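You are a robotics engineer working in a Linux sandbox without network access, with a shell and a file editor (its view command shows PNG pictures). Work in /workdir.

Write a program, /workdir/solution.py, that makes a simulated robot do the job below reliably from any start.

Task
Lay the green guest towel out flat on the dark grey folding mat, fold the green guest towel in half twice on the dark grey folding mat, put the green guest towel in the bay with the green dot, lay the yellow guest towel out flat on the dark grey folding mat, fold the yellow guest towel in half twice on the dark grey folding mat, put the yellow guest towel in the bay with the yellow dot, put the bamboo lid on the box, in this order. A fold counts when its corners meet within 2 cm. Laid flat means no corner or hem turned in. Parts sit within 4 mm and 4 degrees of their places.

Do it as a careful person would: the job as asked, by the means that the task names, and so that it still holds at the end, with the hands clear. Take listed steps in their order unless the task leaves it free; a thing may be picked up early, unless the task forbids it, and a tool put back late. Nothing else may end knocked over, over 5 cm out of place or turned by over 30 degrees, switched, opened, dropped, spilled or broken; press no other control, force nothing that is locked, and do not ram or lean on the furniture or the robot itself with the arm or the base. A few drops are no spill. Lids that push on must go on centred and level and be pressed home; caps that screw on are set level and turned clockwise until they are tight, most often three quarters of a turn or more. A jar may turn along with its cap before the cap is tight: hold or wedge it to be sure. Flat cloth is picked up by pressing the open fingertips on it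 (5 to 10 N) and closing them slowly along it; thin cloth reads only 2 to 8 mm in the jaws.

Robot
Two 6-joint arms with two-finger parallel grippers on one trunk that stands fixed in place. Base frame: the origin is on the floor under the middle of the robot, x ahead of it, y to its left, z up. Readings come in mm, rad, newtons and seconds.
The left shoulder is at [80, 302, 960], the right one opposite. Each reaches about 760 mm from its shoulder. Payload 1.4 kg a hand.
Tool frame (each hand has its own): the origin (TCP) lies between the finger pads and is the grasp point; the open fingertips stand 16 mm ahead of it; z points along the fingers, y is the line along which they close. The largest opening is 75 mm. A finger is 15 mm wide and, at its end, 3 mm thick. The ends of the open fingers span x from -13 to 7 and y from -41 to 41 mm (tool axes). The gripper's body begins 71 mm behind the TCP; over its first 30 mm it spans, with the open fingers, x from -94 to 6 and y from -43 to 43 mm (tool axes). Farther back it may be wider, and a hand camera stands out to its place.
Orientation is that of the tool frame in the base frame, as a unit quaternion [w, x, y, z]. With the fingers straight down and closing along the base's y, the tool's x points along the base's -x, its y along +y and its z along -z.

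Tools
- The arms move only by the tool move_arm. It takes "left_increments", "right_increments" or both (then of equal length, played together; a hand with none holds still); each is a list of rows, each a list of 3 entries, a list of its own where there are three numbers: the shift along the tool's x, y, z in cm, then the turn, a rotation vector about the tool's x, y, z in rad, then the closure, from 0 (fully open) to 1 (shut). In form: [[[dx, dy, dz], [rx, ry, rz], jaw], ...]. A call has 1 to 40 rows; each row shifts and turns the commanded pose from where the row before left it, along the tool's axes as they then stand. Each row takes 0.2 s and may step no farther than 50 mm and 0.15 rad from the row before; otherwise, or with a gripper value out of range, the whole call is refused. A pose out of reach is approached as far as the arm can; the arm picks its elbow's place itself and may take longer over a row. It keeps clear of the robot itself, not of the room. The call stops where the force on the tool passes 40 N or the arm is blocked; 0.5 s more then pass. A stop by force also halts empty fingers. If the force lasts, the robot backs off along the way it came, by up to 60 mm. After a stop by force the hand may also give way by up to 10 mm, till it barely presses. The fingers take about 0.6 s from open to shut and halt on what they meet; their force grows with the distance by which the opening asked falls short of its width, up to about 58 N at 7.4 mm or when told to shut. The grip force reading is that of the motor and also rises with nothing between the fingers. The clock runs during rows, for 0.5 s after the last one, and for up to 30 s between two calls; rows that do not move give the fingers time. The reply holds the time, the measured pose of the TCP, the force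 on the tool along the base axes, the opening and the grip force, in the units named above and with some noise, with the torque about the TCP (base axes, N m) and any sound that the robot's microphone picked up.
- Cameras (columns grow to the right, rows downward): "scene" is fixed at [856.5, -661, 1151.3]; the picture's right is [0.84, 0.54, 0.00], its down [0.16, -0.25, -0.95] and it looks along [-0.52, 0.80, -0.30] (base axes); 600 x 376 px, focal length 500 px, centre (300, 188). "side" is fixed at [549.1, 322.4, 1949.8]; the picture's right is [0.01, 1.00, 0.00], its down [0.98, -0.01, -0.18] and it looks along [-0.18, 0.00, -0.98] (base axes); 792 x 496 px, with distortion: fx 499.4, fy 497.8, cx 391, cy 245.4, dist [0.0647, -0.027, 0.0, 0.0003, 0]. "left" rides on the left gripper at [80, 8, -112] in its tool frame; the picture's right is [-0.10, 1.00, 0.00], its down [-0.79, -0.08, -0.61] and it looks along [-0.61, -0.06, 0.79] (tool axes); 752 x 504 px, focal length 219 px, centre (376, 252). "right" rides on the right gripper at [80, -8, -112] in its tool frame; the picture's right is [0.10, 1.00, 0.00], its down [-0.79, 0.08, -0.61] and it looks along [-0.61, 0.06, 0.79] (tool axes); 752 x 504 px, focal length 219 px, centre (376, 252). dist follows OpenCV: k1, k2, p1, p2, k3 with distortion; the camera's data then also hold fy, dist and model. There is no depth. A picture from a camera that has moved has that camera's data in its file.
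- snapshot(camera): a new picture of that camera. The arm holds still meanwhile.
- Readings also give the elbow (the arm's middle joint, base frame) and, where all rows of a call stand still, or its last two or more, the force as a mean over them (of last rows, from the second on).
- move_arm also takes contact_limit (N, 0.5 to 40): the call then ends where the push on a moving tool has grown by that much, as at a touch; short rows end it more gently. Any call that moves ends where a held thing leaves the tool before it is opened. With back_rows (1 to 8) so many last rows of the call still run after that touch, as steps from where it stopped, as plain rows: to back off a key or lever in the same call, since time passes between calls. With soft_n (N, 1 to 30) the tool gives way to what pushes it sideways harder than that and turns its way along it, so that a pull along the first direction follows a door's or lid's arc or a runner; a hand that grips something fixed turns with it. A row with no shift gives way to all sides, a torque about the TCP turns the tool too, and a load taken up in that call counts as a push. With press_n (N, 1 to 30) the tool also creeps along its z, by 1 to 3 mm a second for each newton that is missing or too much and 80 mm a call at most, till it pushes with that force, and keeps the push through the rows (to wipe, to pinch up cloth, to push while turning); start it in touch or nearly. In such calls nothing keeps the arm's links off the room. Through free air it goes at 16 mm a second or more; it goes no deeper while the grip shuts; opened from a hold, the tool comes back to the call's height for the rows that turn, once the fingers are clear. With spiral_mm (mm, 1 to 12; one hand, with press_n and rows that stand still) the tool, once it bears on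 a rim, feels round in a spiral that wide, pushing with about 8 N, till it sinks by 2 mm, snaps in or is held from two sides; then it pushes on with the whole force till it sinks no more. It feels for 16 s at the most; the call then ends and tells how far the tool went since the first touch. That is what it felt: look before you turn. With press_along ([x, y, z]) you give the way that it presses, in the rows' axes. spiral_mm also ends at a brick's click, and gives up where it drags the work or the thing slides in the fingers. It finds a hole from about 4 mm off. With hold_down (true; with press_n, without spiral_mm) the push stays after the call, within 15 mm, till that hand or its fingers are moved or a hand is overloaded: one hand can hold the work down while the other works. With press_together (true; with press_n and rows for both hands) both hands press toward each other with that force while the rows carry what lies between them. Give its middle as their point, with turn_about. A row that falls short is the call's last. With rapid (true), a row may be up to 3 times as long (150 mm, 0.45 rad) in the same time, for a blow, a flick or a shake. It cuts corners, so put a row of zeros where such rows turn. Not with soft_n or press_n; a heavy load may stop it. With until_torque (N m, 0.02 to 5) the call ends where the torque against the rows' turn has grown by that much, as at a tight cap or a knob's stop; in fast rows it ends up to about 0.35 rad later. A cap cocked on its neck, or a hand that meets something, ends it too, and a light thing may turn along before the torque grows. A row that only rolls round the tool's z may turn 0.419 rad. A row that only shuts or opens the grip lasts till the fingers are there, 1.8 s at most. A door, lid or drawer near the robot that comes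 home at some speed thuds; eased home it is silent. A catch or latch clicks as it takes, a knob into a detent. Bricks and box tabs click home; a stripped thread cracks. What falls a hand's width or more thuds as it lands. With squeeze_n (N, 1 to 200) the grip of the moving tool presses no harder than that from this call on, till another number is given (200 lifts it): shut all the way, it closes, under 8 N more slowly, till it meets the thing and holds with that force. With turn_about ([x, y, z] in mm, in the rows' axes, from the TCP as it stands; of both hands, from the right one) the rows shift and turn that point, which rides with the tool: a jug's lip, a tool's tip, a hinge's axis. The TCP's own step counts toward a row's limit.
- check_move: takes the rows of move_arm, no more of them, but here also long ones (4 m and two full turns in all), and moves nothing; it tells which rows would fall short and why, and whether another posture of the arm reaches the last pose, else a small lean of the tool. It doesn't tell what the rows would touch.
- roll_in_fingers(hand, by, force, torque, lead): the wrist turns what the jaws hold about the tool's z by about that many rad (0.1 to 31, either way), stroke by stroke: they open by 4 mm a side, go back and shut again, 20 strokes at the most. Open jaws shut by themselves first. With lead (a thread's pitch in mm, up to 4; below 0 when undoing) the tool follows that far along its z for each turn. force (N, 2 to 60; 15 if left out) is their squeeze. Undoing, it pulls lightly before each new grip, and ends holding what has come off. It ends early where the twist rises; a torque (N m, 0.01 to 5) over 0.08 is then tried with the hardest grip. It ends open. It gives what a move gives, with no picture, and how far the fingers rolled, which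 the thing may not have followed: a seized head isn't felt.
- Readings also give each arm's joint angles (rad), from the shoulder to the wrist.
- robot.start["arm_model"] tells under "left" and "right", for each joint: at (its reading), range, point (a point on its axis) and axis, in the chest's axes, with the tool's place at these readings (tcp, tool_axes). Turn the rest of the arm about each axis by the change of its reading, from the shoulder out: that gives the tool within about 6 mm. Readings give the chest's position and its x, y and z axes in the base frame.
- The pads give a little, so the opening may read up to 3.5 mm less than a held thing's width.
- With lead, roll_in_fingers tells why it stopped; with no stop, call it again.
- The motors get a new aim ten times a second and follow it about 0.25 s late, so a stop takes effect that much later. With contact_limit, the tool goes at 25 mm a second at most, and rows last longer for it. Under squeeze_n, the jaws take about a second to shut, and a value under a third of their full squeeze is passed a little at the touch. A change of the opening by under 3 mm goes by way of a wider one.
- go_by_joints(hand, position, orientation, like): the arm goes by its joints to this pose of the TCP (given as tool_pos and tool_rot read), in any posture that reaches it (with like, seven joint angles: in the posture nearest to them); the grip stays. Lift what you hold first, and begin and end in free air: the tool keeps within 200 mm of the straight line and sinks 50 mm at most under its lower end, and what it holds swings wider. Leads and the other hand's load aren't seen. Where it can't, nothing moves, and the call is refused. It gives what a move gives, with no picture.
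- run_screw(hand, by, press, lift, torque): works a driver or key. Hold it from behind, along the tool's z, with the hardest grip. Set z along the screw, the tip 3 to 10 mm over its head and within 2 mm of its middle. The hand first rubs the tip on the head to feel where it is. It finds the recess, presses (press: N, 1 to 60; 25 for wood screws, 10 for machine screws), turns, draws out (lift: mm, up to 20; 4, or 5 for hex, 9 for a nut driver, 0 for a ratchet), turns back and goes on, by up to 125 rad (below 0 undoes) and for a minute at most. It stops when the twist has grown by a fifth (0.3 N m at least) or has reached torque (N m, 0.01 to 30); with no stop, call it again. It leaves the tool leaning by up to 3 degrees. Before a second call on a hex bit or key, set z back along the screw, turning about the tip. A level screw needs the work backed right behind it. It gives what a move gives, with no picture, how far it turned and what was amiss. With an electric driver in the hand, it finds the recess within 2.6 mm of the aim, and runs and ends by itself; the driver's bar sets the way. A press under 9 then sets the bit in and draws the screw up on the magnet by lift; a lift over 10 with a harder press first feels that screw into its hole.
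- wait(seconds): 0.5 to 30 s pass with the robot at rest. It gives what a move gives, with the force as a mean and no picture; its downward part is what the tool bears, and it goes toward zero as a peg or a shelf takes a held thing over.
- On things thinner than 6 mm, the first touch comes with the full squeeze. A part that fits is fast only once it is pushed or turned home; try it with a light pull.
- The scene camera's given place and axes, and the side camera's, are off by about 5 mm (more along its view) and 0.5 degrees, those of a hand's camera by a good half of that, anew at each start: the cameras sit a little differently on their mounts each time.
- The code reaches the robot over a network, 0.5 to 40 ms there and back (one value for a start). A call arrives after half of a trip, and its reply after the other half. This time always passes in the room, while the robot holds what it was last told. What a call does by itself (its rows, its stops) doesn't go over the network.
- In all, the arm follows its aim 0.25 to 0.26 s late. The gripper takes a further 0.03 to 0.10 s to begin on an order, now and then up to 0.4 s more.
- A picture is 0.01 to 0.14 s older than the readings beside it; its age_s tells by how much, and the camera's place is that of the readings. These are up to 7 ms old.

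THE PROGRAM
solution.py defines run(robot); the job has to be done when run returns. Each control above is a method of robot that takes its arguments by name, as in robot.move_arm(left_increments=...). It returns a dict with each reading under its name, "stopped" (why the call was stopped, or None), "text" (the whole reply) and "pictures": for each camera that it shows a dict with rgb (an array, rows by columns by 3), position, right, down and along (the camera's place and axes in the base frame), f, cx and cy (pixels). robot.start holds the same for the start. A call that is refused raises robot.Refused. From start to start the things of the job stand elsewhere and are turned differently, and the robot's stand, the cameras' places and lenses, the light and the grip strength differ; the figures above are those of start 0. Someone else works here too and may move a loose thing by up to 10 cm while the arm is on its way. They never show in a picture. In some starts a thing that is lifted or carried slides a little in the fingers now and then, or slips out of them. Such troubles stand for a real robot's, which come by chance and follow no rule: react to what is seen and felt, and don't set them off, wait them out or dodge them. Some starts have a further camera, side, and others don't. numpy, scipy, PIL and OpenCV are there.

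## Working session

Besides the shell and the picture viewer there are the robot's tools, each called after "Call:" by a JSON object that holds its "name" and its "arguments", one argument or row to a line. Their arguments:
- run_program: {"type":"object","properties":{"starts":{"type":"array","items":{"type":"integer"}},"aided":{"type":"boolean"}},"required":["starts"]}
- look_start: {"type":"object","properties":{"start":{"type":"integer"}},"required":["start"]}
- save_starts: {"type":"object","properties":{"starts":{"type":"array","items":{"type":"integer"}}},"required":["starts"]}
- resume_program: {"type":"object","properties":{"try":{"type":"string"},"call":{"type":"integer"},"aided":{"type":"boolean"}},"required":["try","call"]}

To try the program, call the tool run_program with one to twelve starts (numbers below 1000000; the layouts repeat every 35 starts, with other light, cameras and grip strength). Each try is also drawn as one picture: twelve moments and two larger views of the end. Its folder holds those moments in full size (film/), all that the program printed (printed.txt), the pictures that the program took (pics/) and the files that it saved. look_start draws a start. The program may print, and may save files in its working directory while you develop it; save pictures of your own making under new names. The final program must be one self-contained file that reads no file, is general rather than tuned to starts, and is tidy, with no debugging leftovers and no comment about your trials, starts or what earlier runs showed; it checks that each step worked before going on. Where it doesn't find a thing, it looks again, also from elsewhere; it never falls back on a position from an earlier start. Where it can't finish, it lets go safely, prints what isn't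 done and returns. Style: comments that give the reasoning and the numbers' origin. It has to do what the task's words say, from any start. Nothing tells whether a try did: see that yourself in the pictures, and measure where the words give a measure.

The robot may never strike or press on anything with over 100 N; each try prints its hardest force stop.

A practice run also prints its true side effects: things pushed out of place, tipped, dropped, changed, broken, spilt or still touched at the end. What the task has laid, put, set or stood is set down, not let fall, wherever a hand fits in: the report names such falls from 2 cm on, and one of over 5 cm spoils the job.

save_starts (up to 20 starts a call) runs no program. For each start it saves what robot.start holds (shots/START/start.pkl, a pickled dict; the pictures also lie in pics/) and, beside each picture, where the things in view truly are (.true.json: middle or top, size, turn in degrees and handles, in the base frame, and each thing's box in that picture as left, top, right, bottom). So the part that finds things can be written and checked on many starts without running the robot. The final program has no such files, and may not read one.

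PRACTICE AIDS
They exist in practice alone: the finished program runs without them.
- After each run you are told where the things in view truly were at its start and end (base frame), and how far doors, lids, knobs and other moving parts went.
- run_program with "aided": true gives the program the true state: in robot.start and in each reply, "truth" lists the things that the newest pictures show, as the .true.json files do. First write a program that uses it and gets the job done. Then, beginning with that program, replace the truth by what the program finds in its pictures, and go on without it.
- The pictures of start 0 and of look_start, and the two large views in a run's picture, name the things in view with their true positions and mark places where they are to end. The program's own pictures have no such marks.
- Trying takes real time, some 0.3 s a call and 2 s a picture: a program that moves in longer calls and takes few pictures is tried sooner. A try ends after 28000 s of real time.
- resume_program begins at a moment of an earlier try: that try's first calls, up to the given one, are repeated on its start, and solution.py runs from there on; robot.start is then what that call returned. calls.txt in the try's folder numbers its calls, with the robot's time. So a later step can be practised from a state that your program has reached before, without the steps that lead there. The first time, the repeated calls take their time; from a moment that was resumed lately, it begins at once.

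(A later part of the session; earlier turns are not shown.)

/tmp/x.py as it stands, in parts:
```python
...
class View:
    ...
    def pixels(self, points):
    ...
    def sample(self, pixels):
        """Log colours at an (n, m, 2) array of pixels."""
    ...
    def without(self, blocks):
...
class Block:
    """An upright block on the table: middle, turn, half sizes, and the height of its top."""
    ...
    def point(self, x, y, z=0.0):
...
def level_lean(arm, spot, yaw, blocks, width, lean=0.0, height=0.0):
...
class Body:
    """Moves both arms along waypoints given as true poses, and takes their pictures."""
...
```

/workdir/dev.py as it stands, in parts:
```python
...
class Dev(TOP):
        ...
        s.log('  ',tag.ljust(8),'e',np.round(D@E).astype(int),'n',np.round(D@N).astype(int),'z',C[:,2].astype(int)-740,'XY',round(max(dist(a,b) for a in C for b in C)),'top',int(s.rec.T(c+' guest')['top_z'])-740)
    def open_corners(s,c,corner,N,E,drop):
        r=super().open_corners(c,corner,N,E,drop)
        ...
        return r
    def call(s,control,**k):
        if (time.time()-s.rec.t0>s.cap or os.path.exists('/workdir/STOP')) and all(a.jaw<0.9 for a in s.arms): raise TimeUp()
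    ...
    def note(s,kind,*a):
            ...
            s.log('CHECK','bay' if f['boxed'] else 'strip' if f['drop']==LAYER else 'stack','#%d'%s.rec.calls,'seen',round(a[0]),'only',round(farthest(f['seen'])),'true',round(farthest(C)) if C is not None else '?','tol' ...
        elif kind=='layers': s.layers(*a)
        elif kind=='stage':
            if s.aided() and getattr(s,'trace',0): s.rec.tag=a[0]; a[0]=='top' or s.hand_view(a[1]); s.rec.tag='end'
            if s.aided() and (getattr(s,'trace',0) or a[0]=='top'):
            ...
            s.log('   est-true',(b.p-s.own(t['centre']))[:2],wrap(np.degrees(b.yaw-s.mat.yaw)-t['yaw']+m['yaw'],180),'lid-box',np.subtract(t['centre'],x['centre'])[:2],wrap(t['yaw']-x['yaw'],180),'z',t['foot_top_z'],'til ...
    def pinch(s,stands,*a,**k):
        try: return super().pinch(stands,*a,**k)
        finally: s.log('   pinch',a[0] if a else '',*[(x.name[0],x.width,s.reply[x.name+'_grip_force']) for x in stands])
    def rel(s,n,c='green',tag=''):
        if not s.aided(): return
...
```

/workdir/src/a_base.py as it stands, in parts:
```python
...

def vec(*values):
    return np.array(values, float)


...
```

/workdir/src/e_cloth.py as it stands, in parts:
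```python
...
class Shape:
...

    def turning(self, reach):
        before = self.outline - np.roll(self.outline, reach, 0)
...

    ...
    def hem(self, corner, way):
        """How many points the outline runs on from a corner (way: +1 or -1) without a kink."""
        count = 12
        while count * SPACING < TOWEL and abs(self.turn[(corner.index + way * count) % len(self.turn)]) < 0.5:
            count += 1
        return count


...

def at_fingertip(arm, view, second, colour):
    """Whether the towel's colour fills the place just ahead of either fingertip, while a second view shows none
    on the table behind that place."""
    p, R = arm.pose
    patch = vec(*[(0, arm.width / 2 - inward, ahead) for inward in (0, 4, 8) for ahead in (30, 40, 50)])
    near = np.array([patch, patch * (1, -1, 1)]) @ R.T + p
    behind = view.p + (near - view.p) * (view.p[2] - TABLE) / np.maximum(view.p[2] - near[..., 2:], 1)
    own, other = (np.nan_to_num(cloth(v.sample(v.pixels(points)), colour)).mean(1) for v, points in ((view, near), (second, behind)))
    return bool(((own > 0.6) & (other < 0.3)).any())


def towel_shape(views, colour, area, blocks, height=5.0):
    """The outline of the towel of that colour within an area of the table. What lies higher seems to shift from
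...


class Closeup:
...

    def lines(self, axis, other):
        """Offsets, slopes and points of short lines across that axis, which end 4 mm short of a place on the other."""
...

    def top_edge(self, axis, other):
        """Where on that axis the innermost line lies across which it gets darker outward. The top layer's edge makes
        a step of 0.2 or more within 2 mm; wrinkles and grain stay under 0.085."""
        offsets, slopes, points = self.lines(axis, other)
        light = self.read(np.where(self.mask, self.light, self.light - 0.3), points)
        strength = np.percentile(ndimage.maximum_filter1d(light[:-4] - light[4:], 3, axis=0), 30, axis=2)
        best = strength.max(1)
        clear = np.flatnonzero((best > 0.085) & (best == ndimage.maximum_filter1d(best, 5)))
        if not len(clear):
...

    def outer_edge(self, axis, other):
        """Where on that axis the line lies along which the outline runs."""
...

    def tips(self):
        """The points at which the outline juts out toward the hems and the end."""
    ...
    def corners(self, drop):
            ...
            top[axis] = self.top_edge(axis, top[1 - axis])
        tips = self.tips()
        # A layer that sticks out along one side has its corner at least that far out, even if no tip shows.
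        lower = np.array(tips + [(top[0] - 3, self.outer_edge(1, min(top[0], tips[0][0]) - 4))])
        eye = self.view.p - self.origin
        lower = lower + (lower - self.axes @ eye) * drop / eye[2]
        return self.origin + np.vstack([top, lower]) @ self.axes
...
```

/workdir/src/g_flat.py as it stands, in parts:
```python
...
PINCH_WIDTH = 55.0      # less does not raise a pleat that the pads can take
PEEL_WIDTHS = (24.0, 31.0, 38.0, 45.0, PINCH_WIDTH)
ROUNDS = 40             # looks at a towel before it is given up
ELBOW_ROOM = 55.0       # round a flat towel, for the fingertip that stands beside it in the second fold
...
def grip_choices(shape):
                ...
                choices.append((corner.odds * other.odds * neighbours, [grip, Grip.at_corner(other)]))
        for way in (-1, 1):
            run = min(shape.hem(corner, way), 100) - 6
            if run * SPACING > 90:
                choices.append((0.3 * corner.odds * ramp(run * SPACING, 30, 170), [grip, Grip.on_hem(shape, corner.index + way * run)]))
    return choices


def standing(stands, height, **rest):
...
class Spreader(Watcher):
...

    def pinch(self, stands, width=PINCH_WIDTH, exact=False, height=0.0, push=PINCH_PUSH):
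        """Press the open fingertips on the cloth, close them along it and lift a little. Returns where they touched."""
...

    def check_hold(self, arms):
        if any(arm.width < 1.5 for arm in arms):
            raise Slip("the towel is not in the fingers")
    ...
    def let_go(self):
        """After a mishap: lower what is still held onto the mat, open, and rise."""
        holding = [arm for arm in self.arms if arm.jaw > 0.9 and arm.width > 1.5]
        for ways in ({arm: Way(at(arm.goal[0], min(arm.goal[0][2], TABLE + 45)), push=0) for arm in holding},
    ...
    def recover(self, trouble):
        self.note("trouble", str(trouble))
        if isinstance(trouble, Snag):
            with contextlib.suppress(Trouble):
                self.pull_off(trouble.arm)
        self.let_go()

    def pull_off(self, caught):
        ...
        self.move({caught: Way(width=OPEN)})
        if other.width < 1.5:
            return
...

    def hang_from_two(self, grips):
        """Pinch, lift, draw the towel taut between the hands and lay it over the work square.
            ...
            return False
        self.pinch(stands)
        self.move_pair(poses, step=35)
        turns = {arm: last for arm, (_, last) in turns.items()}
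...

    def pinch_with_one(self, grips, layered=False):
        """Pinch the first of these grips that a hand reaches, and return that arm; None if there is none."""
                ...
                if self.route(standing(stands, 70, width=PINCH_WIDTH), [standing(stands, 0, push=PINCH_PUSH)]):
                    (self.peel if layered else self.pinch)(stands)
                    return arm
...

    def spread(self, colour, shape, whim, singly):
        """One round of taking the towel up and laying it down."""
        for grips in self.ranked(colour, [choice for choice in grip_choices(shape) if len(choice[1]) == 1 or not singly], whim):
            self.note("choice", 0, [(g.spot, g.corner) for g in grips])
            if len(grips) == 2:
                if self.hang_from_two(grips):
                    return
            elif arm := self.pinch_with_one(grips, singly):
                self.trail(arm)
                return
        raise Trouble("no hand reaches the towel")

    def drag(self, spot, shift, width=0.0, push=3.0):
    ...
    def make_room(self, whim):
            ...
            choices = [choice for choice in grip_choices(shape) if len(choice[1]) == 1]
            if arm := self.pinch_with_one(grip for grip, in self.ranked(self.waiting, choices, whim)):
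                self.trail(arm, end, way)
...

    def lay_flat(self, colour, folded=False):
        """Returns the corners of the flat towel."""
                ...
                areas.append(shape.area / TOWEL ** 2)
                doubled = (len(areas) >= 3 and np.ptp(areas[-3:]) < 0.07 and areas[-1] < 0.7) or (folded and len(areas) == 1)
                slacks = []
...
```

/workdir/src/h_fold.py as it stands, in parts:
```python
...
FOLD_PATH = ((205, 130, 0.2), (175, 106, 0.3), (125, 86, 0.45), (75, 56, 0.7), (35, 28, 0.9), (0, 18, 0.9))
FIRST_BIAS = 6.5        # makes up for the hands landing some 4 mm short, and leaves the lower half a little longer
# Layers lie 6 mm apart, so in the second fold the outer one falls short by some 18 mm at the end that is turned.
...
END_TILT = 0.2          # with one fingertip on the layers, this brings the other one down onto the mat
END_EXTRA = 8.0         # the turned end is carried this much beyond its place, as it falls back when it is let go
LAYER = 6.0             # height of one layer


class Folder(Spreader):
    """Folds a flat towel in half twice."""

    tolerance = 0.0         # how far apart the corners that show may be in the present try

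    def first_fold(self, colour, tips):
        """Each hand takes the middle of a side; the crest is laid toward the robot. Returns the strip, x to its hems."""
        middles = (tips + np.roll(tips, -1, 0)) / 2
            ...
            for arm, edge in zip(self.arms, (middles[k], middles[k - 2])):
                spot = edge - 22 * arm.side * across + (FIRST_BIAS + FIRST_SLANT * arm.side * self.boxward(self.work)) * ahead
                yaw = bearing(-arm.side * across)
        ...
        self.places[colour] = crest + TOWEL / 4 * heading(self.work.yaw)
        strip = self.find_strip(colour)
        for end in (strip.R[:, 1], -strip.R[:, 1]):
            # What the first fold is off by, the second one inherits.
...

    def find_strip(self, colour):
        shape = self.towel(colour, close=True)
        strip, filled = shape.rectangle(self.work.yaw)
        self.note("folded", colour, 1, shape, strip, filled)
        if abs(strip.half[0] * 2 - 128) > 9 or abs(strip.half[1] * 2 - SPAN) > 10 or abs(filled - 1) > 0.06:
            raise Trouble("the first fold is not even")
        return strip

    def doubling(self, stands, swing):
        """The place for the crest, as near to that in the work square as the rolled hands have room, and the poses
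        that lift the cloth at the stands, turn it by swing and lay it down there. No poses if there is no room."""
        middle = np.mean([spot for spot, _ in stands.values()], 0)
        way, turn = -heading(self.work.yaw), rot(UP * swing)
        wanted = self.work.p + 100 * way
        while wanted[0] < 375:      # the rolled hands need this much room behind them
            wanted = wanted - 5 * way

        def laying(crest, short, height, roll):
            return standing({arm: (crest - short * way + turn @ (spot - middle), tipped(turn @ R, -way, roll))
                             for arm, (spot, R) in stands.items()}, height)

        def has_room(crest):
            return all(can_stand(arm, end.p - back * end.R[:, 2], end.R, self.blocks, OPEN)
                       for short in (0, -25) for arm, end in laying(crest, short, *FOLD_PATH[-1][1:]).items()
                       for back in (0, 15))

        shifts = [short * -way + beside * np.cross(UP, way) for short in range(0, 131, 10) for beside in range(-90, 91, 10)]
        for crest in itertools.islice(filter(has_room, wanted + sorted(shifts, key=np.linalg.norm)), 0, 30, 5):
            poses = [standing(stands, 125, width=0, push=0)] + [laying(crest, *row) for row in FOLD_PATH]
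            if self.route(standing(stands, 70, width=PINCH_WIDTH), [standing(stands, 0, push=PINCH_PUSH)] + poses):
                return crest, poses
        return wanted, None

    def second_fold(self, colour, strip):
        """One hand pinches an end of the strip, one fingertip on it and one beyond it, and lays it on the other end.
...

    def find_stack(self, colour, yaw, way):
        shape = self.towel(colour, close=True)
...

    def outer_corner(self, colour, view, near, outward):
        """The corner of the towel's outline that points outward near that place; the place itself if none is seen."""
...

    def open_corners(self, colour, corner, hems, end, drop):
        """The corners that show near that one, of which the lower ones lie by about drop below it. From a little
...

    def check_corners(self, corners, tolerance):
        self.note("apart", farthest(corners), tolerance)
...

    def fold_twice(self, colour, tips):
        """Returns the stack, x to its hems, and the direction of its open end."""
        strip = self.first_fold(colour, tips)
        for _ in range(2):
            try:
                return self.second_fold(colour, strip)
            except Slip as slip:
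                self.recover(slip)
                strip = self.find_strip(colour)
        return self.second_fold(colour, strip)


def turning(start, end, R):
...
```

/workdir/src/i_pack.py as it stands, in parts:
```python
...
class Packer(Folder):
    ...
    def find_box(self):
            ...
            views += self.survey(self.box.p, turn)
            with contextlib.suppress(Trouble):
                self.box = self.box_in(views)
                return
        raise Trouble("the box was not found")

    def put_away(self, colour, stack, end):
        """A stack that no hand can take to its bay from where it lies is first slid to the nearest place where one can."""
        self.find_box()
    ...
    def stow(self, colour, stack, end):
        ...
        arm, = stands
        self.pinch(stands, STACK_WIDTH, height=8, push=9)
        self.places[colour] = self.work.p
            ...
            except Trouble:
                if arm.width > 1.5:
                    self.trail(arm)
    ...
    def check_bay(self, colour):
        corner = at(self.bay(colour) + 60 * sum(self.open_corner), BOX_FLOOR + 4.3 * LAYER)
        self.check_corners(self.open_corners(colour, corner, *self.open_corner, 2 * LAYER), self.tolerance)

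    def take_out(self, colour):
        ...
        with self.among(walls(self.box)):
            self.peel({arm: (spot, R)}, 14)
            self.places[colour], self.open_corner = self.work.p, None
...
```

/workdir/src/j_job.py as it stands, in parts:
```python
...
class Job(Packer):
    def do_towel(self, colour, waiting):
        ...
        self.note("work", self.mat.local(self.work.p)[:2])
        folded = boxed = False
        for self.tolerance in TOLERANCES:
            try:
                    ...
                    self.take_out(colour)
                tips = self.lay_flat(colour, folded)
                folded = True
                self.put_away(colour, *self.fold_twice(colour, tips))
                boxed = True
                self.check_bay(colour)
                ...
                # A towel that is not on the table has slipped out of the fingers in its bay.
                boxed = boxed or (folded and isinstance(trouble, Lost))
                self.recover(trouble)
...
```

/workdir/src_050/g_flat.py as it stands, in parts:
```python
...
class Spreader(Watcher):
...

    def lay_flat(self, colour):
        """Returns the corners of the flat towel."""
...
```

```bash
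cd /workdir && cp -r src src_062 && python - <<'EOF'
import re
def sub(f,a,b,n=1):
    s=open(f).read(); assert s.count(a)>=1,(f,a); assert n==0 or s.count(a)==n,(f,a,s.count(a)); open(f,'w').write(s.replace(a,b))
# ---- base
sub('src/a_base.py','''def vec(*values):''','''class Uneven(Trouble):
    """A folded towel's corners lie too far apart; it can be opened again by these grips on its top layer."""

    def __init__(self, apart, grips):
        super().__init__(f"the towel's corners lie {apart:.0f} mm apart")
        self.grips = grips


def vec(*values):''')
# ---- cloth
s=open('src/e_cloth.py').read()
a=s.index('    def outer_edge('); b=s.index('    def tips(self)')
s=s[:a]+s[b:]
a=s.index('    def lines(self, axis, other)'); b=s.index('        light = self.read(np.where(self.mask')
s=s[:a]+'''    def top_edge(self, axis, other):
        """Where on that axis the innermost line lies across which it gets darker outward. The top layer's edge makes
        a step of 0.2 or more within 2 mm; wrinkles and grain stay under 0.085. The lines tried are 26 mm long and end
        4 mm short of a place on the other axis."""
        offsets, slopes, along = np.arange(-55, 35, 0.5), np.linspace(-0.5, 0.5, 21), np.linspace(-13, 13, 24)
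        across = offsets[:, None, None] + slopes[:, None] * along
        points = np.stack(np.broadcast_arrays(across, along + other - 17)[::1 - 2 * axis], -1)
'''+s[b:]
open('src/e_cloth.py','w').write(s)
sub('src/e_cloth.py','''        tips = self.tips()
        # A layer that sticks out along one side has its corner at least that far out, even if no tip shows.
        lower = np.array(tips + [(top[0] - 3, self.outer_edge(1, min(top[0], tips[0][0]) - 4))])
        eye = self.view.p - self.origin
''','''        lower, eye = np.array(self.tips()), self.view.p - self.origin
''')
sub('src/e_cloth.py','''        """How many points the outline runs on from a corner (way: +1 or -1) without a kink."""
        count = 12
        while count * SPACING < TOWEL and abs(self.turn[(corner.index + way * count) % len(self.turn)]) < 0.5:
            count += 1
        return count
''','''        """How many points the outline runs on from a corner (way: +1 or -1) without a kink or a bend."""
        indices = corner.index + way * np.arange(12, 1.15 * TOWEL / SPACING, dtype=int)
        steps = self.at(indices + 7) - self.at(indices - 7)
        bends = wrap(np.arctan2(steps[:, 1], steps[:, 0]) - bearing(steps[:20].sum(0)))
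        straight = (np.abs(self.turn[indices % len(self.turn)]) < 0.5) & (np.abs(bends) < 0.45)
        return 12 + int(np.cumprod(straight).sum())

    def folded(self):
        """Whether it is a neat rectangle of half a towel's area or less."""
        sides = cv2.minAreaRect(np.float32(self.outline[:, :2]))[1]
        return 0.88 * sides[0] * sides[1] < self.area < 0.6 * TOWEL ** 2
''')
# ---- flat
f='src/g_flat.py'
sub(f,'''PEEL_WIDTHS = (24.0, 31.0, 38.0, 45.0, PINCH_WIDTH)
''','''# The pleats of lower layers are lower, so the narrowest pinch that holds takes the top layer alone.
PEEL = dict(widths=(24.0, 31.0, 38.0, 45.0, PINCH_WIDTH), height=3.0, push=5.5)
''')
sub(f,'''        for way in (-1, 1):
            run = min(shape.hem(corner, way), 100) - 6
''','''        for way in (-1, 1):
            run = shape.hem(corner, way)
            # A straight hem of a side's length ends at the next corner, however rumpled that may look.
            choices += [(0.9 * corner.odds, [grip, Grip.at_corner(other)]) for other in shape.corners
                        if abs(wrap(corner.index + way * run - other.index, count)) < 16 and 205 < dist(corner.tip, other.tip) < 275]
            run = min(run, 100) - 6
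''')
s=open(f).read()
a=s.index('    def pinch(self, stands'); b=s.index('    def check_hold(self')
s=s[:a]+'''    def pinch(self, stands, widths=(PINCH_WIDTH,), exact=False, height=0.0, push=PINCH_PUSH):
        """Press the open fingertips on the cloth, close them along it and lift a little. A hand that has caught nothing
        tries again with the next of the widths. Returns where they touched."""
        def over(rise, **rest):
            return {arm: standing(empty, levels[arm] + rise, **rest)[arm] for arm in empty}

        self.reach(standing(stands, height + 70, width=widths[0]))
        for arm in stands:
            self.look(arm)          # calibrates the arm in this very posture
        start, empty, touched = height + (16 if exact else 30), stands, {}
        for width in widths:
            self.move(standing(empty, start, width=width), step=30)
            self.settle(empty, 1.0 if exact else 4.0)
            levels = self.touch_down(empty, start, height, push)
            touched.update({arm: arm.tip for arm in empty})
            try:
                # A row that moves a little lasts 0.2 s; one that only shuts would wait for the fingers.
                self.move(over(-0.3, width=0), rows=6, rest=2)
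            except Trouble as trouble:
                # Cloth that shifts under the closing fingers can end the call; the pinch is good all the same.
                self.note("closing", str(trouble))
                self.move(over(0, width=0, push=push / 2), rows=4, rest=2)
            self.move(over(12, push=0), rows=2)
            self.note("caught", width, [(arm.name[0], arm.width) for arm in empty])
            empty = {arm: stand for arm, stand in empty.items() if arm.width < HOLDING}
            if not empty:
                break
        self.check_hold(stands)
        return touched

'''+s[b:]
open(f,'w').write(s)
sub(f,'if any(arm.width < 1.5 for arm in arms):','if any(arm.width < HOLDING for arm in arms):')
sub(f,'arm.jaw > 0.9 and arm.width > 1.5]','arm.jaw > 0.9 and arm.width > HOLDING]')
sub(f,'if other.width < 1.5:','if other.width < HOLDING:')
sub(f,'ROUNDS = 40 ','HOLDING = 1.5           # shut jaws read less than this unless they hold cloth, which reads 2 mm or more\nROUNDS = 40 ')
sub(f,'''        if isinstance(trouble, Snag):
            with contextlib.suppress(Trouble):
                self.pull_off(trouble.arm)
        self.let_go()
''','''        with contextlib.suppress(Trouble):
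            if isinstance(trouble, Snag):
                self.pull_off(trouble.arm)
            elif isinstance(trouble, Uneven) and any(self.lay_out(grips, PEEL) for grips in trouble.grips):
                return
        self.let_go()
''')
sub(f,'def hang_from_two(self, grips):','def hang_from_two(self, grips, manner):')
sub(f,'''        self.pinch(stands)
        self.move_pair(poses, step=35)''','''        self.pinch(stands, **manner)
        self.move_pair(poses, step=35)''')
sub(f,'def pinch_with_one(self, grips, layered=False):','def pinch_with_one(self, grips, manner):')
sub(f,'(self.peel if layered else self.pinch)(stands)','self.pinch(stands, **manner)')
sub(f,'''    def spread(self, colour, shape, whim, singly):
        """One round of taking the towel up and laying it down."""
        for grips in self.ranked(colour, [choice for choice in grip_choices(shape) if len(choice[1]) == 1 or not singly], whim):
            self.note("choice", 0, [(g.spot, g.corner) for g in grips])
            if len(grips) == 2:
                if self.hang_from_two(grips):
                    return
            elif arm := self.pinch_with_one(grips, singly):
                self.trail(arm)
                return
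        raise Trouble("no hand reaches the towel")
''','''    def lay_out(self, grips, manner):
        """Take the towel up by one grip or two, pinching in that manner, and lay it down. False if they are out of reach."""
        self.note("choice", 0, [(g.spot, g.corner) for g in grips])
        if len(grips) == 2:
            return self.hang_from_two(grips, manner)
        if arm := self.pinch_with_one(grips, manner):
            self.trail(arm)
        return arm is not None

    def spread(self, colour, shape, whim, doubled):
        """One round of taking the towel up and laying it down; one that lies doubled, by a corner of its top layer."""
        choices = [choice for choice in grip_choices(shape) if len(choice[1]) == 1 or not doubled]
        if not any(self.lay_out(grips, PEEL if doubled else {}) for grips in self.ranked(colour, choices, whim)):
            raise Trouble("no hand reaches the towel")
''')
sub(f,'self.pinch_with_one(grip for grip, in self.ranked(self.waiting, choices, whim)):','self.pinch_with_one([grip for grip, in self.ranked(self.waiting, choices, whim)], {}):')
sub(f,'def lay_flat(self, colour, folded=False):','def lay_flat(self, colour):')
sub(f,'or (folded and len(areas) == 1)','or shape.folded()')
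# ---- pack
f='src/i_pack.py'
sub(f,'self.pinch(stands, STACK_WIDTH, height=8, push=9)','self.pinch(stands, [STACK_WIDTH], height=8, push=9)')
sub(f,'if arm.width > 1.5:','if arm.width > HOLDING:')
sub(f,'self.peel({arm: (spot, R)}, 14)','self.pinch({arm: (spot, R)}, **{**PEEL, "height": 14})')
sub(f,'''        self.check_corners(self.open_corners(colour, corner, *self.open_corner, 2 * LAYER), self.tolerance)
''','''        apart = farthest(self.open_corners(colour, corner, *self.open_corner, 2 * LAYER))
        self.note("apart", apart, self.tolerance + 1)
        if apart > self.tolerance + 1:
            raise Trouble(f"the towel's corners lie {apart:.0f} mm apart")
''')
# ---- fold
f='src/h_fold.py'
s=open(f).read()
s=s.replace('FIRST_BIAS = 6.5        #','FIRST_BIAS = 8.0        #')
s=s.replace('''END_EXTRA = 8.0         # the turned end is carried this much beyond its place, as it falls back when it is let go
''','''# Measured along the way of the turn and toward the hems: how far the pinch draws the resting end along, how far the
# inner layer's corner comes to lie from the outer one's, and what the upper layers later slip by in being put away.
END_DRAWN, END_STAGGER, STOW_SLIP = vec(-21.5, 5.3), vec(14.3, 0), vec(-2, 1)
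''')
s=s.replace('''class Folder(Spreader):
    """Folds a flat towel in half twice."""

    tolerance = 0.0         # how far apart the corners that show may be in the present try
''','''def top_grip(corner, hems, end):
    return Grip(corner - 22 * (hems + end), -unit(hems + end), True)


class Folder(Spreader):
    """Folds a flat towel in half twice."""

    tolerance = 0.0         # how far apart the corners may be found in the present try
    bias = FIRST_BIAS
''')
s=s.replace('the crest is laid toward the robot. Returns the strip, x to its hems."""','the crest is laid toward the robot."""')
s=s.replace('(FIRST_BIAS + FIRST_SLANT','(self.bias + FIRST_SLANT')
a=s.index('        strip = self.find_strip(colour)\n        for end in'); b=s.index('    def doubling(')
s=s[:a]+'''
    def find_strip(self, colour):
        """The strip, x to its hems, and for its left (1) and right (-1) end the corners of its upper and lower half."""
        shape = self.towel(colour, close=True)
        strip, filled = shape.rectangle(self.work.yaw)
        self.note("folded", colour, 1, shape, strip, filled)
        if abs(strip.half[0] * 2 - 130) > 14 or abs(strip.half[1] * 2 - SPAN) > 14 or abs(filled - 1) > 0.08:
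            raise Trouble("the first fold is not even")
        hems, left, ends = strip.R[:, 0], strip.R[:, 1], {}
        for side in (1, -1):
            upper, *tips = self.open_corners(colour, strip.point(*strip.half * (1, side), 2 * LAYER), hems, side * left, LAYER)
            ends[side] = np.array([upper, max(tips, key=lambda tip: dist(tip, upper))])
            self.note("apart", dist(*ends[side]), 0)
        # A shift of the upper half along the strip shows only at the end that it uncovers.
        shift = sum(side * min(side * (upper - lower) @ left, 0) for side, (upper, lower) in ends.items())
        for upper, lower in ends.values():
            lower += ((upper - lower) @ left - shift) * left
        return strip, ends

    def check_strip(self, strip, ends, side):
        """What the first fold is off by, the second one inherits; side is the end that will rest."""
        resting, turned = ((upper - lower) @ np.c_[side * strip.R[:, 1], strip.R[:, 0]] for upper, lower in (ends[side], ends[-side]))
        apart = max(np.linalg.norm(resting), np.linalg.norm(END_STAGGER + turned * (-0.5, 0.8)))     # the layers slip as they turn
        self.note("strip", resting, turned, apart, self.bias)
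        if apart > self.tolerance:
            # Part of what the upper half is too short by will repeat; a shift of the pinches counts twice.
            self.bias += 0.35 * min((resting[1] + turned[1]) / 2 + 5, 0)
            grips = [top_grip(upper, strip.R[:, 0], end * strip.R[:, 1]) for end, (upper, _) in ends.items()]
            raise Uneven(apart, [grips, grips[:1], grips[1:]])

'''+s[b:]
a=s.index('    def second_fold('); b=s.index('    def find_stack(')
s=s[:a]+'''    def end_stand(self, colour, strip):
        """The hand that turns an end of the strip, its stand there and its orientation before it is tipped. Each hand
        can only turn the far end toward its own side: the other way round its wrist would have to lean too much."""
        options = []
        for arm in self.arms:
            way = arm.side * strip.R[:, 1]
            spot = strip.point(strip.half[0] - END_DEPTH, 0) + (END_FLAP - END_WIDTH / 2 - strip.half[1]) * way
            crowded = self.apart_from_other(colour, spot - END_WIDTH / 2 * way) < 20
            for lean in {level_lean(arm, spot, strip.yaw, self.blocks, END_WIDTH, lean) for lean in (0, 0.3, 0.6)} - {None}:
                options.append((abs(lean) + 3 * crowded + 2 * (arm.side != self.boxward(self.work)), arm, way, spot, facing(strip.yaw, lean)))
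        for _, arm, way, spot, R in sorted(options, key=lambda option: option[0]):
            stands = {arm: (spot, tipped(R, way, END_TILT))}
            over, away = turning(spot, spot + (2 * strip.half[1] - 2 * END_FLAP + 10) * way, R)
            if self.route(standing(stands, 70, width=END_WIDTH),
                          [standing(stands, 0, push=PINCH_PUSH)] + [{arm: pose} for pose in over + away]):
                return arm, stands, R
        raise Trouble("no hand reaches an end of the strip")

    def second_fold(self, colour):
        """One hand pinches an end of the strip, one fingertip on it and one beyond it, and lays it on the other end.
        Returns the stack, x to its hems, and the direction of its open end."""
        strip, ends = self.find_strip(colour)
        arm, stands, R = self.end_stand(colour, strip)
        self.check_strip(strip, ends, arm.side)
        way, hems = axes = np.array([arm.side * strip.R[:, 1], strip.R[:, 0]])
        touched = self.pinch(stands, [END_WIDTH], exact=True, height=3, push=8)[arm]
        if arm.width < 5:       # the doubled flap is four thicknesses of 2 mm
            raise Slip("the end of the strip is not wholly in the fingers")
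        # The inner fingertip has drawn the whole strip along with it, and lifts the flap between it and the end.
        flap, aside = axes @ (touched - ends[-arm.side].mean(0)) + (END_WIDTH / 2, 0)
        resting = ends[arm.side] + END_DRAWN @ axes
        end = resting.mean(0) + (vec(-flap, aside) - STOW_SLIP) @ axes
        over, away = turning(arm.tip, end, R)
        self.move({arm: over[:-2]}, step=20, rest=1)
        self.look(arm)
        self.note("stage", "top", arm, way, hems, resting.mean(0), end)
        self.move({arm: over[-2:]}, step=20)
        self.settle([arm], 2.5)
        self.check_hold([arm])
        self.note("end", arm, way, flap, arm.tip - touched)
        self.move({arm: away[0]}, rest=1)
        self.move({arm: away[1:]}, step=11)
        self.places[colour] = strip.p + TOWEL / 5 * way
        stack, way = self.find_stack(colour, strip.yaw, way)
        corner = at(stack.point(stack.half[0] - 3, 0) + stack.half[1] * way, TABLE + 4.3 * LAYER)
        corners = self.open_corners(colour, corner, stack.R[:, 0], way, 2 * LAYER)
        self.note("resting", resting)
        # The resting corners may be hidden now; where they are reckoned to lie is good to about 3 mm.
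        apart = farthest([*corners, *(tip + 3 * unit(at(corners.mean(0) - tip, 0)) for tip in resting)])
        self.note("apart", apart, self.tolerance)
        if apart > self.tolerance:
            raise Uneven(apart, [[top_grip(corners[0], stack.R[:, 0], way)]])
        return stack, way

'''+s[b:]
a=s.index('    def outer_corner('); b=s.index('    def open_corners(')
s=s[:a]+s[b:]
a=s.index('    def check_corners('); b=s.index('def turning(')
s=s[:a]+'''    def fold_twice(self, colour, tips):
        """Returns the stack, x to its hems, and the direction of its open end."""
        self.first_fold(colour, tips)
        for _ in range(2):
            try:
                return self.second_fold(colour)
            except Slip as slip:
                self.recover(slip)
        return self.second_fold(colour)


'''+s[b:]
s=s.replace('flap, aside =','flap, beside =').replace('vec(-flap, aside)','vec(-flap, beside)')
open(f,'w').write(s)
f='src/j_job.py'
sub(f,'''        folded = boxed = False
''','''        carried = boxed = False
''')
sub(f,'''                tips = self.lay_flat(colour, folded)
                folded = True
                self.put_away(colour, *self.fold_twice(colour, tips))
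''','''                tips = self.lay_flat(colour)
                carried = False
                stack = self.fold_twice(colour, tips)
                carried = True
                self.put_away(colour, *stack)
''')
sub(f,'boxed or (folded and','boxed or (carried and')
EOF
cat t8.py; cat mock.py; grep -n "places\[colour\] = self.work.p" -n src/*.py
```

```text
from mock import *
import sys
for n in map(int,sys.argv[1:]):
  j=job(n); out=[]
  if j.box.local(j.mat.point(-100,0))[0]>0: j.box=Block(j.box.p,j.box.yaw+np.pi,CASE,BOX_TOP)
  for col in COLOURS:
    j.waiting='yellow' if col=='green' else None; j.work=j.choose_work(); r='%s w%s'%(col[0],j.mat.local(j.work.p)[:2].round().astype(int).tolist())
    N,E=heading(j.work.yaw),heading(j.work.yaw+np.pi/2)*j.boxward(j.work)
    got={}
    def fs(c): raise Slip('x')
    j.find_strip=fs
    try: j.first_fold(col,np.array([j.work.point(127*x,127*y) for x,y in((1,1),(-1,1),(-1,-1),(1,-1))]))
    except Slip: pass
    except Trouble as t: r+=' F1:'+str(t)
    strip=Block(j.places.get(col,j.work.p),j.work.yaw,(64,127),TABLE); r+=' s%s'%j.work.local(strip.p)[:2].round().astype(int).tolist()
    def peek(corner,N,E,boxed):
        for o,h in itertools.product((12,0,-20,-45),(215,190) if boxed else (175,)):
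            try: j.peer(corner-10*(N+E),(o+10)*(N+E),h); return '' if o==12 else '(%d)'%o
            except Trouble: pass
        return '(NO)'
    for e in (E,-E): r+=peek(at(strip.point(64,0)+127*e,752),N,e,False)
    stack=Block(strip.p+37*E,strip.yaw,(65,65),TABLE); r+=' '+peek(at(stack.p+63*(N+E),765),N,E,False)
    j.outlines={col:0}; notes=[]; j.note=lambda *a:notes.append(a)
    try: ok=j.stow(col,stack,E); r+='S' if ok else 'NOSTOW'
    except Trouble as t: r+=' '+str(t); ok=False
    if ok:
        a=notes[0]; r+=' %s %.2f t%d e%d'%(a[1][0],a[2],np.degrees(-np.arctan2(a[5][1],a[5][0])),round(a[6]-15))
        r+=peek(at(j.bay(col)+60*sum(j.open_corner),772),*j.open_corner,True)
        try: j.take_out(col)
        except Trouble as t: r+=' TAKE:'+str(t)
    out.append(r.ljust(48))
  print(str(n).ljust(3),j.mat.p[:2].astype(int),'box',int(np.degrees(wrap(j.box.yaw-j.mat.yaw))),*out,flush=True)
from dev import *
import vis
class Mock:
    """follows commands exactly; no pictures"""
    class Refused(Exception): pass
    def __init__(s,n):
        s.start=vis.start(n); s.r={k:v for k,v in s.start.items() if k not in('pictures',)}; s.r.update(stopped=None,text=''); s.t=0; s.hold=4.0
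    def move_arm(s,**k):
        for h in HANDS:
            rows=k.get(h+'_increments')
            if not rows: continue
            w,x,y,z=s.r[h+'_tool_rot']; R=Rotation.from_quat([x,y,z,w]).as_matrix(); p=vec(*s.r[h+'_tool_pos'])
            for d,t,j in rows: p=p+R@vec(*d)*10; R=R@rot(t)
            x,y,z,w=Rotation.from_matrix(R).as_quat(); s.r[h+'_tool_rot']=[w,x,y,z]; s.r[h+'_tool_pos']=p.tolist(); s.r[h+'_grip_width']=max(75*(1-j),s.hold); n=len(rows)
        s.r['time']+=n*.2+.5
        return dict(s.r)
    def check_move(s,**k): return dict(text='')
def job(n):
    m=Mock(n); j=TOP(m); j.note=lambda *a:None
    T=lambda n: vis.truth(m.start,n)
    j.mat=Block(T('folding mat')['top'],np.radians(T('folding mat')['yaw']+90),MAT,TABLE)
    j.box=Block(T('towel box')['centre'],np.radians(T('towel box')['yaw']+90),CASE,BOX_TOP); j.lid=Block(T('lid')['centre'],np.radians(T('lid')['yaw']+90),CASE,TABLE+13)
    j.waiting='yellow'; j.work=j.choose_work(); j.look=lambda a:None
    return j
src/g_flat.py:422:                self.places[colour] = self.work.p
src/i_pack.py:104:        self.places[colour] = self.work.p
```

```bash
cd /workdir && python - <<'EOF'
def sub(f,a,b):
    s=open(f).read(); assert s.count(a)==1,(f,a); open(f,'w').write(s.replace(a,b))
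s=open('dev.py').read()
a=s.index("    def open_corners(s,c,corner"); b=s.index("    def call(s,control")
s=s[:a]+'''    def recover(s,t):
        if isinstance(t,Uneven) and hasattr(s,'shapes'):
            s.C=s.tc(s.colour) if s.aided() else np.zeros((0,3)); s.shapes.append(dict(n=-1,colour=s.colour,views=list(s.viewids),C=s.C,call=s.rec.calls,grips=[]))
        return super().recover(t)
'''+s[b:]
a=s.index("    def pinch(s,stands"); b=s.index("    def rel(s,n")
s=s[:a]+s[b:]
s=s.replace("        elif kind=='layers': s.layers(*a)\n","        elif kind=='layers': s.layers(*a)\n        elif kind=='caught': s.log('   pinch',*a)\n")
open('dev.py','w').write(s)
EOF
cat > cl2.py <<'EOF'
from dev import *
from top import masked
from multiprocessing import Pool
L=pickle.load(open('cl.pkl','rb')); cache={}
def feats(o):
    run,i,up=o
    if run not in cache: cache.clear(); cache[run]=pickle.load(open(run+'/shots.pkl','rb')),pickle.load(open(run+'/states.pkl','rb'))
    S,st=cache[run]; V=[masked(run,S,i),masked(run,S,i+1)]; ks=[k for k in st if k<=S[i]['call']]
    if not ks: return None
    d=st[max(ks)]
    class R: start=S[i]['r']
    b=Body(R)
    for a,(e,inf) in zip(b.arms,d['arms']): a.errors=e
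    V=[v.without([Block(*d['box']),Block(*d['lid'])]) for v in V]; out={}
    for c in COLOURS:
        F=[]
        for arm,view,second in zip(b.arms,V,V[::-1]):
            p,Rr=arm.pose; tips=vec((0,arm.width/2,TIP),(0,-arm.width/2,TIP))@Rr.T+p
            g=np.array([(x,y,-z) for x in(-12,0,12) for y in(-12,0,12) for z in(15,25,35,45,60,80)])
            near=tips[:,None]+g
            behind=view.p+(near-view.p)*(view.p[2]-TABLE)/np.maximum(view.p[2]-near[...,2:],1)
            F.append((at_fingertip(arm,view,second,c),np.array([cloth(v.sample(v.pixels(q)),c) for v,q in((view,near),(second,near),(second,behind))]),tips[:,2].mean()))
        out[c]=F
    return o,out
with Pool(8) as P: res=[r for r in P.map(feats,L,chunksize=20) if r]
pickle.dump(res,open('cl2.pkl','wb'))
EOF
time python cl2.py; cat > cl3.py <<'EOF'
import pickle,numpy as np
res=pickle.load(open('cl2.pkl','rb')); rows=[]
for (run,i,up),out in res:
    for c,F in out.items():
        f=[]
        for old,A,z in F:
            own,oth,beh=A; n=np.nan_to_num
            f.append((old,(n(own)>0.5).mean(1).max(),((n(own)>0.5)&(n(oth)>0.5)).mean(1).max(),((n(own)>0.5)&(beh<0.3)).mean(1).max(),np.isfinite(oth).mean(),z))
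        rows.append((up[c],run[5:],i,c,np.array(f)))
for r in rows:
    if r[0]: print(r[1:4],r[4].round(2).tolist())
N=np.array([r[4] for r in rows if not r[0]]).reshape(-1,6)
for hi in (0,1):
    M=N[(N[:,5]>960)==hi]; print(hi,len(M),np.percentile(M,[50,90,99,99.9,100],axis=0).round(2))
EOF
python cl3.py
```

```text
('062_start80', 42, 'green') [[0.0, 0.39, 0.0, 0.0, 0.0, 887.09], [1.0, 0.96, 0.54, 0.52, 0.76, 880.18]]
('062_start80', 44, 'green') [[0.0, 0.0, 0.0, 0.0, 0.81, 1032.12], [1.0, 0.83, 0.46, 0.78, 0.51, 1025.0]]
('062_start80', 46, 'green') [[0.0, 0.0, 0.0, 0.0, 0.71, 1029.1], [0.0, 0.72, 0.67, 0.67, 0.77, 1030.46]]
('062_start82', 149, 'green') [[0.0, 0.59, 0.22, 0.59, 0.64, 1027.48], [0.0, 0.0, 0.0, 0.0, 0.26, 1031.28]]
('062_start82', 151, 'green') [[0.0, 0.56, 0.2, 0.56, 0.72, 1027.2], [0.0, 0.0, 0.0, 0.0, 0.13, 1031.59]]
('062_start82', 153, 'green') [[0.0, 0.39, 0.0, 0.39, 0.07, 1027.66], [0.0, 0.0, 0.0, 0.0, 0.45, 1030.45]]
('062_start82', 156, 'green') [[1.0, 0.78, 0.06, 0.78, 0.61, 1026.04], [0.0, 0.0, 0.0, 0.0, 0.26, 1030.57]]
('062_start82', 158, 'green') [[0.0, 0.72, 0.19, 0.72, 0.79, 1027.49], [0.0, 0.0, 0.0, 0.0, 0.16, 1029.4]]
('062_start82', 160, 'green') [[0.0, 0.76, 0.15, 0.76, 0.74, 1028.74], [0.0, 0.0, 0.0, 0.0, 0.26, 1029.42]]
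('062_start82', 163, 'green') [[0.0, 0.83, 0.13, 0.83, 0.61, 1025.01], [0.0, 0.0, 0.0, 0.0, 0.26, 1028.43]]
('062_start82', 165, 'green') [[0.0, 0.81, 0.15, 0.81, 0.79, 1026.87], [0.0, 0.0, 0.0, 0.0, 0.09, 1029.22]]
('062_start82', 167, 'green') [[1.0, 0.87, 0.07, 0.87, 0.74, 1028.18], [0.0, 0.0, 0.0, 0.0, 0.28, 1029.64]]
('062_start82', 170, 'green') [[1.0, 0.94, 0.06, 0.94, 0.61, 1025.78], [0.0, 0.0, 0.0, 0.0, 0.26, 1029.62]]
('062_start82', 172, 'green') [[1.0, 0.96, 0.11, 0.96, 0.79, 1028.29], [0.0, 0.0, 0.0, 0.0, 0.16, 1030.57]]
('062_start82', 174, 'green') [[0.0, 0.63, 0.06, 0.63, 0.69, 1024.63], [0.0, 0.0, 0.0, 0.0, 0.06, 1020.89]]
('062_start82', 176, 'green') [[1.0, 0.74, 0.07, 0.74, 0.65, 1019.71], [0.0, 0.0, 0.0, 0.0, 0.04, 1023.77]]
('062_start82', 178, 'green') [[1.0, 0.78, 0.02, 0.78, 0.11, 1006.38], [0.0, 0.0, 0.0, 0.0, 0.44, 1031.74]]
('062_start85', 185, 'green') [[0.0, 0.22, 0.0, 0.0, 0.02, 883.26], [1.0, 0.69, 0.48, 0.37, 0.58, 881.99]]
('062_start85', 187, 'green') [[0.0, 0.0, 0.0, 0.0, 0.79, 1026.8], [0.0, 0.74, 0.43, 0.69, 0.49, 1028.05]]
('062_start85', 189, 'green') [[0.0, 0.0, 0.0, 0.0, 0.51, 1029.64], [0.0, 0.63, 0.19, 0.52, 0.44, 1030.01]]
('062_start85', 196, 'green') [[0.0, 0.0, 0.0, 0.0, 0.77, 1031.48], [0.0, 0.59, 0.11, 0.54, 0.31, 1029.04]]
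('062_start85', 199, 'green') [[0.0, 0.0, 0.0, 0.0, 0.76, 1030.23], [0.0, 0.61, 0.11, 0.56, 0.26, 1029.07]]
('062_start85', 202, 'green') [[0.0, 0.0, 0.0, 0.0, 0.76, 1030.95], [0.0, 0.57, 0.06, 0.54, 0.21, 1028.63]]
('062_start85', 204, 'green') [[0.0, 0.0, 0.0, 0.0, 0.4, 1028.14], [0.0, 0.43, 0.2, 0.33, 0.6, 1033.02]]
('062_start85', 206, 'green') [[0.0, 0.02, 0.0, 0.02, 0.07, 1028.48], [0.0, 0.0, 0.0, 0.0, 0.43, 1029.97]]
0 496 [[0.0000e+00 2.3000e-01 0.0000e+00 0.0000e+00 2.7000e-01 8.8266e+02]
 [0.0000e+00 6.5000e-01 4.0000e-02 2.0000e-02 7.3000e-01 8.8534e+02]
 [0.0000e+00 8.0000e-01 2.1000e-01 9.0000e-02 8.5000e-01 8.8897e+02]
 [0.0000e+00 9.0000e-01 5.8000e-01 3.9000e-01 8.7000e-01 8.9401e+02]
 [0.0000e+00 9.4000e-01 6.7000e-01 3.9000e-01 8.7000e-01 8.9401e+02]]
1 4342 [[0.00000e+00 0.00000e+00 0.00000e+00 0.00000e+00 5.20000e-01 1.02708e+03]
 [0.00000e+00 7.00000e-01 0.00000e+00 2.00000e-02 8.00000e-01 1.03015e+03]
 [0.00000e+00 9.10000e-01 2.00000e-02 6.00000e-02 9.00000e-01 1.03250e+03]
 [0.00000e+00 9.40000e-01 4.00000e-02 2.70000e-01 1.00000e+00 1.03497e+03]
 [1.00000e+00 9.60000e-01 1.90000e-01 4.80000e-01 1.00000e+00 1.03516e+03]]
real	0m32.502s
user	0m56.671s
sys	0m6.543s
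```

```bash
cd /workdir && python - <<'EOF'
s=open('src/e_cloth.py').read()
a=s.index('def at_fingertip('); b=s.index('def towel_shape(')
s=s[:a]+'''def at_fingertip(arm, view, second, colour):
    """Whether the towel's colour shows below either fingertip, while a second view shows none on the table behind."""
    p, R = arm.pose
    tips = vec((0, arm.width / 2, TIP), (0, -arm.width / 2, TIP)) @ R.T + p
    near = tips[:, None] - vec(*itertools.product((-12, 0, 12), (-12, 0, 12), (15, 25, 35, 45, 60, 80)))
    behind = view.p + (near - view.p) * (view.p[2] - TABLE) / np.maximum(view.p[2] - near[..., 2:], 1)
    own, other = (cloth(v.sample(v.pixels(points)), colour) for v, points in ((view, near), (second, behind)))
    return bool(((own > 0.5) & (other < 0.3)).mean(1).max() > 0.3)


'''+s[b:]
open('src/e_cloth.py','w').write(s)
EOF
cat > rk.py <<'EOF'
"""top grip choice on logged shapes: kinds by area"""
from dev import *
from top import masked
from multiprocessing import Pool
import sys,collections
def one(run):
    out=[]
    try: SH=pickle.load(open(run+'/shapes.pkl','rb'))
    except: return out
    S=pickle.load(open(run+'/shots.pkl','rb')); st=pickle.load(open(run+'/states.pkl','rb'))
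    for f in SH:
        if f['n']<=0 or not f['grips'] or not len(f['C']): continue
        d=st[max(k for k in st if k<=f['call'])]; mat=Block(*d['mat'])
        try: sh=towel_shape([masked(run,S,i) for i in f['views']],f['colour'],Block(mat.p,mat.yaw,mat.half+(110,90),TABLE),[Block(*d['box']),Block(*d['lid'])])
        except Trouble: continue
        sh.grid=sh.light=sh.near_unseen=None
        out.append((run,f,sh))
    return out
def kind(f,grips):
    ks=[];K=[]
    for p,c in grips:
        dd=np.linalg.norm((f['C']-p)[:,:2],axis=1); ks.append(int(dd.argmin())); K.append(('T' if dd.min()<60 else 'f') if c else 'h')
    key=''.join(sorted(K))
    return key+('d' if abs(ks[0]-ks[1])==2 else 'n') if key=='TT' else key
if __name__=='__main__':
    if len(sys.argv)>1:
        with Pool(8) as P: R=sum(P.map(one,sorted(sum((glob.glob('runs/'+p+'*') for p in sys.argv[1:]),[]))),[])
        pickle.dump([(r,f,vars(sh)|{'corners':[vars(c) for c in sh.corners]}) for r,f,sh in R],open('rk.pkl','wb'))
    R=pickle.load(open('rk.pkl','rb')); T=collections.Counter(); ch=[]
    for k,(run,f,d) in enumerate(R):
        sh=Shape.__new__(Shape); vars(sh).update(d); cs=[]
        for c in d['corners']: x=Corner.__new__(Corner); vars(x).update(c); cs.append(x)
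        sh.corners=cs
        odds,g=max(grip_choices(sh),key=lambda c:c[0]); new=[(x.spot,x.corner) for x in g]
        a,b=kind(f,f['tried'][0][1]),kind(f,new); T[a,b]+=1
        if a!=b: ch.append((k,a,b,new))
        if sh.folded(): print('folded',run,f['n'],round(sh.area/62500,2),np.sort([dist(p,q) for p,q in itertools.combinations(f['C'],2)]).astype(int))
    for k,v in sorted(T.items()): print(k,v)
    pickle.dump(ch,open('rkch.pkl','wb'))
EOF
time python rk.py 061 062
```

```text
folded runs/061_start13 17 0.6 [ 87  88 175 220 236 254]
folded runs/061_start17 8 0.29 [ 5  9 10 10 12 13]
folded runs/061_start18 19 0.32 [ 1  8  9 26 27 35]
folded runs/061_start26 4 0.3 [ 6 10 15 17 19 19]
folded runs/061_start4 6 0.55 [  5   7 253 258 258 263]
folded runs/061_start4 24 0.54 [  8  12 246 253 254 261]
folded runs/062_start71 5 0.3 [ 0  4  5 13 14 16]
folded runs/062_start71 10 0.54 [  7   9 254 255 258 259]
folded runs/062_start71 14 0.54 [  9  15 251 256 258 263]
folded runs/062_start71 19 0.55 [ 12  22 246 257 258 269]
folded runs/062_start71 32 0.29 [ 7 10 14 14 15 23]
folded runs/062_start72 5 0.31 [ 4  7 11 22 24 32]
folded runs/062_start72 10 0.28 [ 7 10 11 13 18 20]
folded runs/062_start72 26 0.3 [ 3  4  6 10 12 13]
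folded runs/062_start72 29 0.28 [ 4  5  7 11 14 15]
folded runs/062_start75 8 0.3 [ 3  6  9 18 18 20]
folded runs/062_start75 13 0.55 [ 12  13 248 256 258 265]
folded runs/062_start75 21 0.54 [  5  12 253 256 258 261]
folded runs/062_start77 9 0.54 [ 11  15 248 258 258 268]
folded runs/062_start77 28 0.29 [ 6  7 11 12 12 14]
folded runs/062_start77 34 0.28 [ 1 15 16 17 18 18]
folded runs/062_start79 5 0.29 [ 2  4  6 16 17 20]
folded runs/062_start79 10 0.54 [  6  15 255 256 257 258]
folded runs/062_start79 22 0.31 [ 5  5  7 17 21 21]
folded runs/062_start79 31 0.55 [ 10  22 246 256 258 268]
folded runs/062_start80 21 0.3 [ 4  6  6 11 14 15]
folded runs/062_start80 33 0.29 [ 2  7  9 12 14 17]
folded runs/062_start81 36 0.47 [181 246 249 260 303 353]
folded runs/062_start82 7 0.54 [  6  13 249 255 256 262]
folded runs/062_start82 11 0.4 [ 17  21 206 207 222 223]
folded runs/062_start82 19 0.54 [ 15  23 245 256 258 269]
folded runs/062_start82 29 0.53 [  7  11 253 255 256 258]
folded runs/062_start84 16 0.28 [ 5  8 12 14 15 15]
folded runs/062_start84 23 0.55 [  5  12 250 254 258 262]
folded runs/062_start84 30 0.54 [  8  16 248 254 256 262]
folded runs/062_start85 4 0.29 [ 3  5  6 20 20 22]
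folded runs/062_start85 8 0.53 [  6  11 254 256 258 260]
folded runs/062_start85 13 0.54 [  2  11 253 255 257 259]
folded runs/062_start85 19 0.29 [ 8 10 13 13 16 21]
folded runs/062_start85 24 0.56 [  8   9 250 257 258 265]
folded runs/062_start86 5 0.31 [ 1  7  8 18 21 22]
folded runs/062_start86 16 0.54 [  9  10 250 254 257 261]
folded runs/062_start86 37 0.55 [ 10  17 249 257 257 265]
folded runs/062_start90 38 0.55 [ 11  14 247 255 257 265]
('T', 'T') 10
('T', 'TTd') 9
('T', 'TTn') 22
('T', 'Tf') 6
('T', 'Th') 22
('T', 'ff') 4
('T', 'fh') 1
('TTd', 'TTd') 6
('TTd', 'TTn') 1
('TTd', 'Tf') 1
('TTd', 'Th') 1
('TTd', 'ff') 1
('TTn', 'TTd') 3
('TTn', 'TTn') 141
('TTn', 'Th') 3
('Tf', 'T') 1
('Tf', 'TTd') 1
('Tf', 'TTn') 1
('Tf', 'Tf') 7
('Tf', 'ff') 1
('Th', 'T') 2
('Th', 'TTd') 6
('Th', 'TTn') 82
('Th', 'Tf') 7
('Th', 'Th') 90
('Th', 'ff') 1
('Th', 'fh') 2
('f', 'TTd') 2
('f', 'TTn') 1
('f', 'Tf') 7
('f', 'ff') 17
('f', 'fh') 18
('ff', 'ff') 7
('ff', 'fh') 1
('fh', 'T') 1
('fh', 'TTn') 1
('fh', 'Tf') 5
('fh', 'ff') 2
('fh', 'fh') 12
real	0m40.247s
user	1m11.383s
sys	0m7.225s
```

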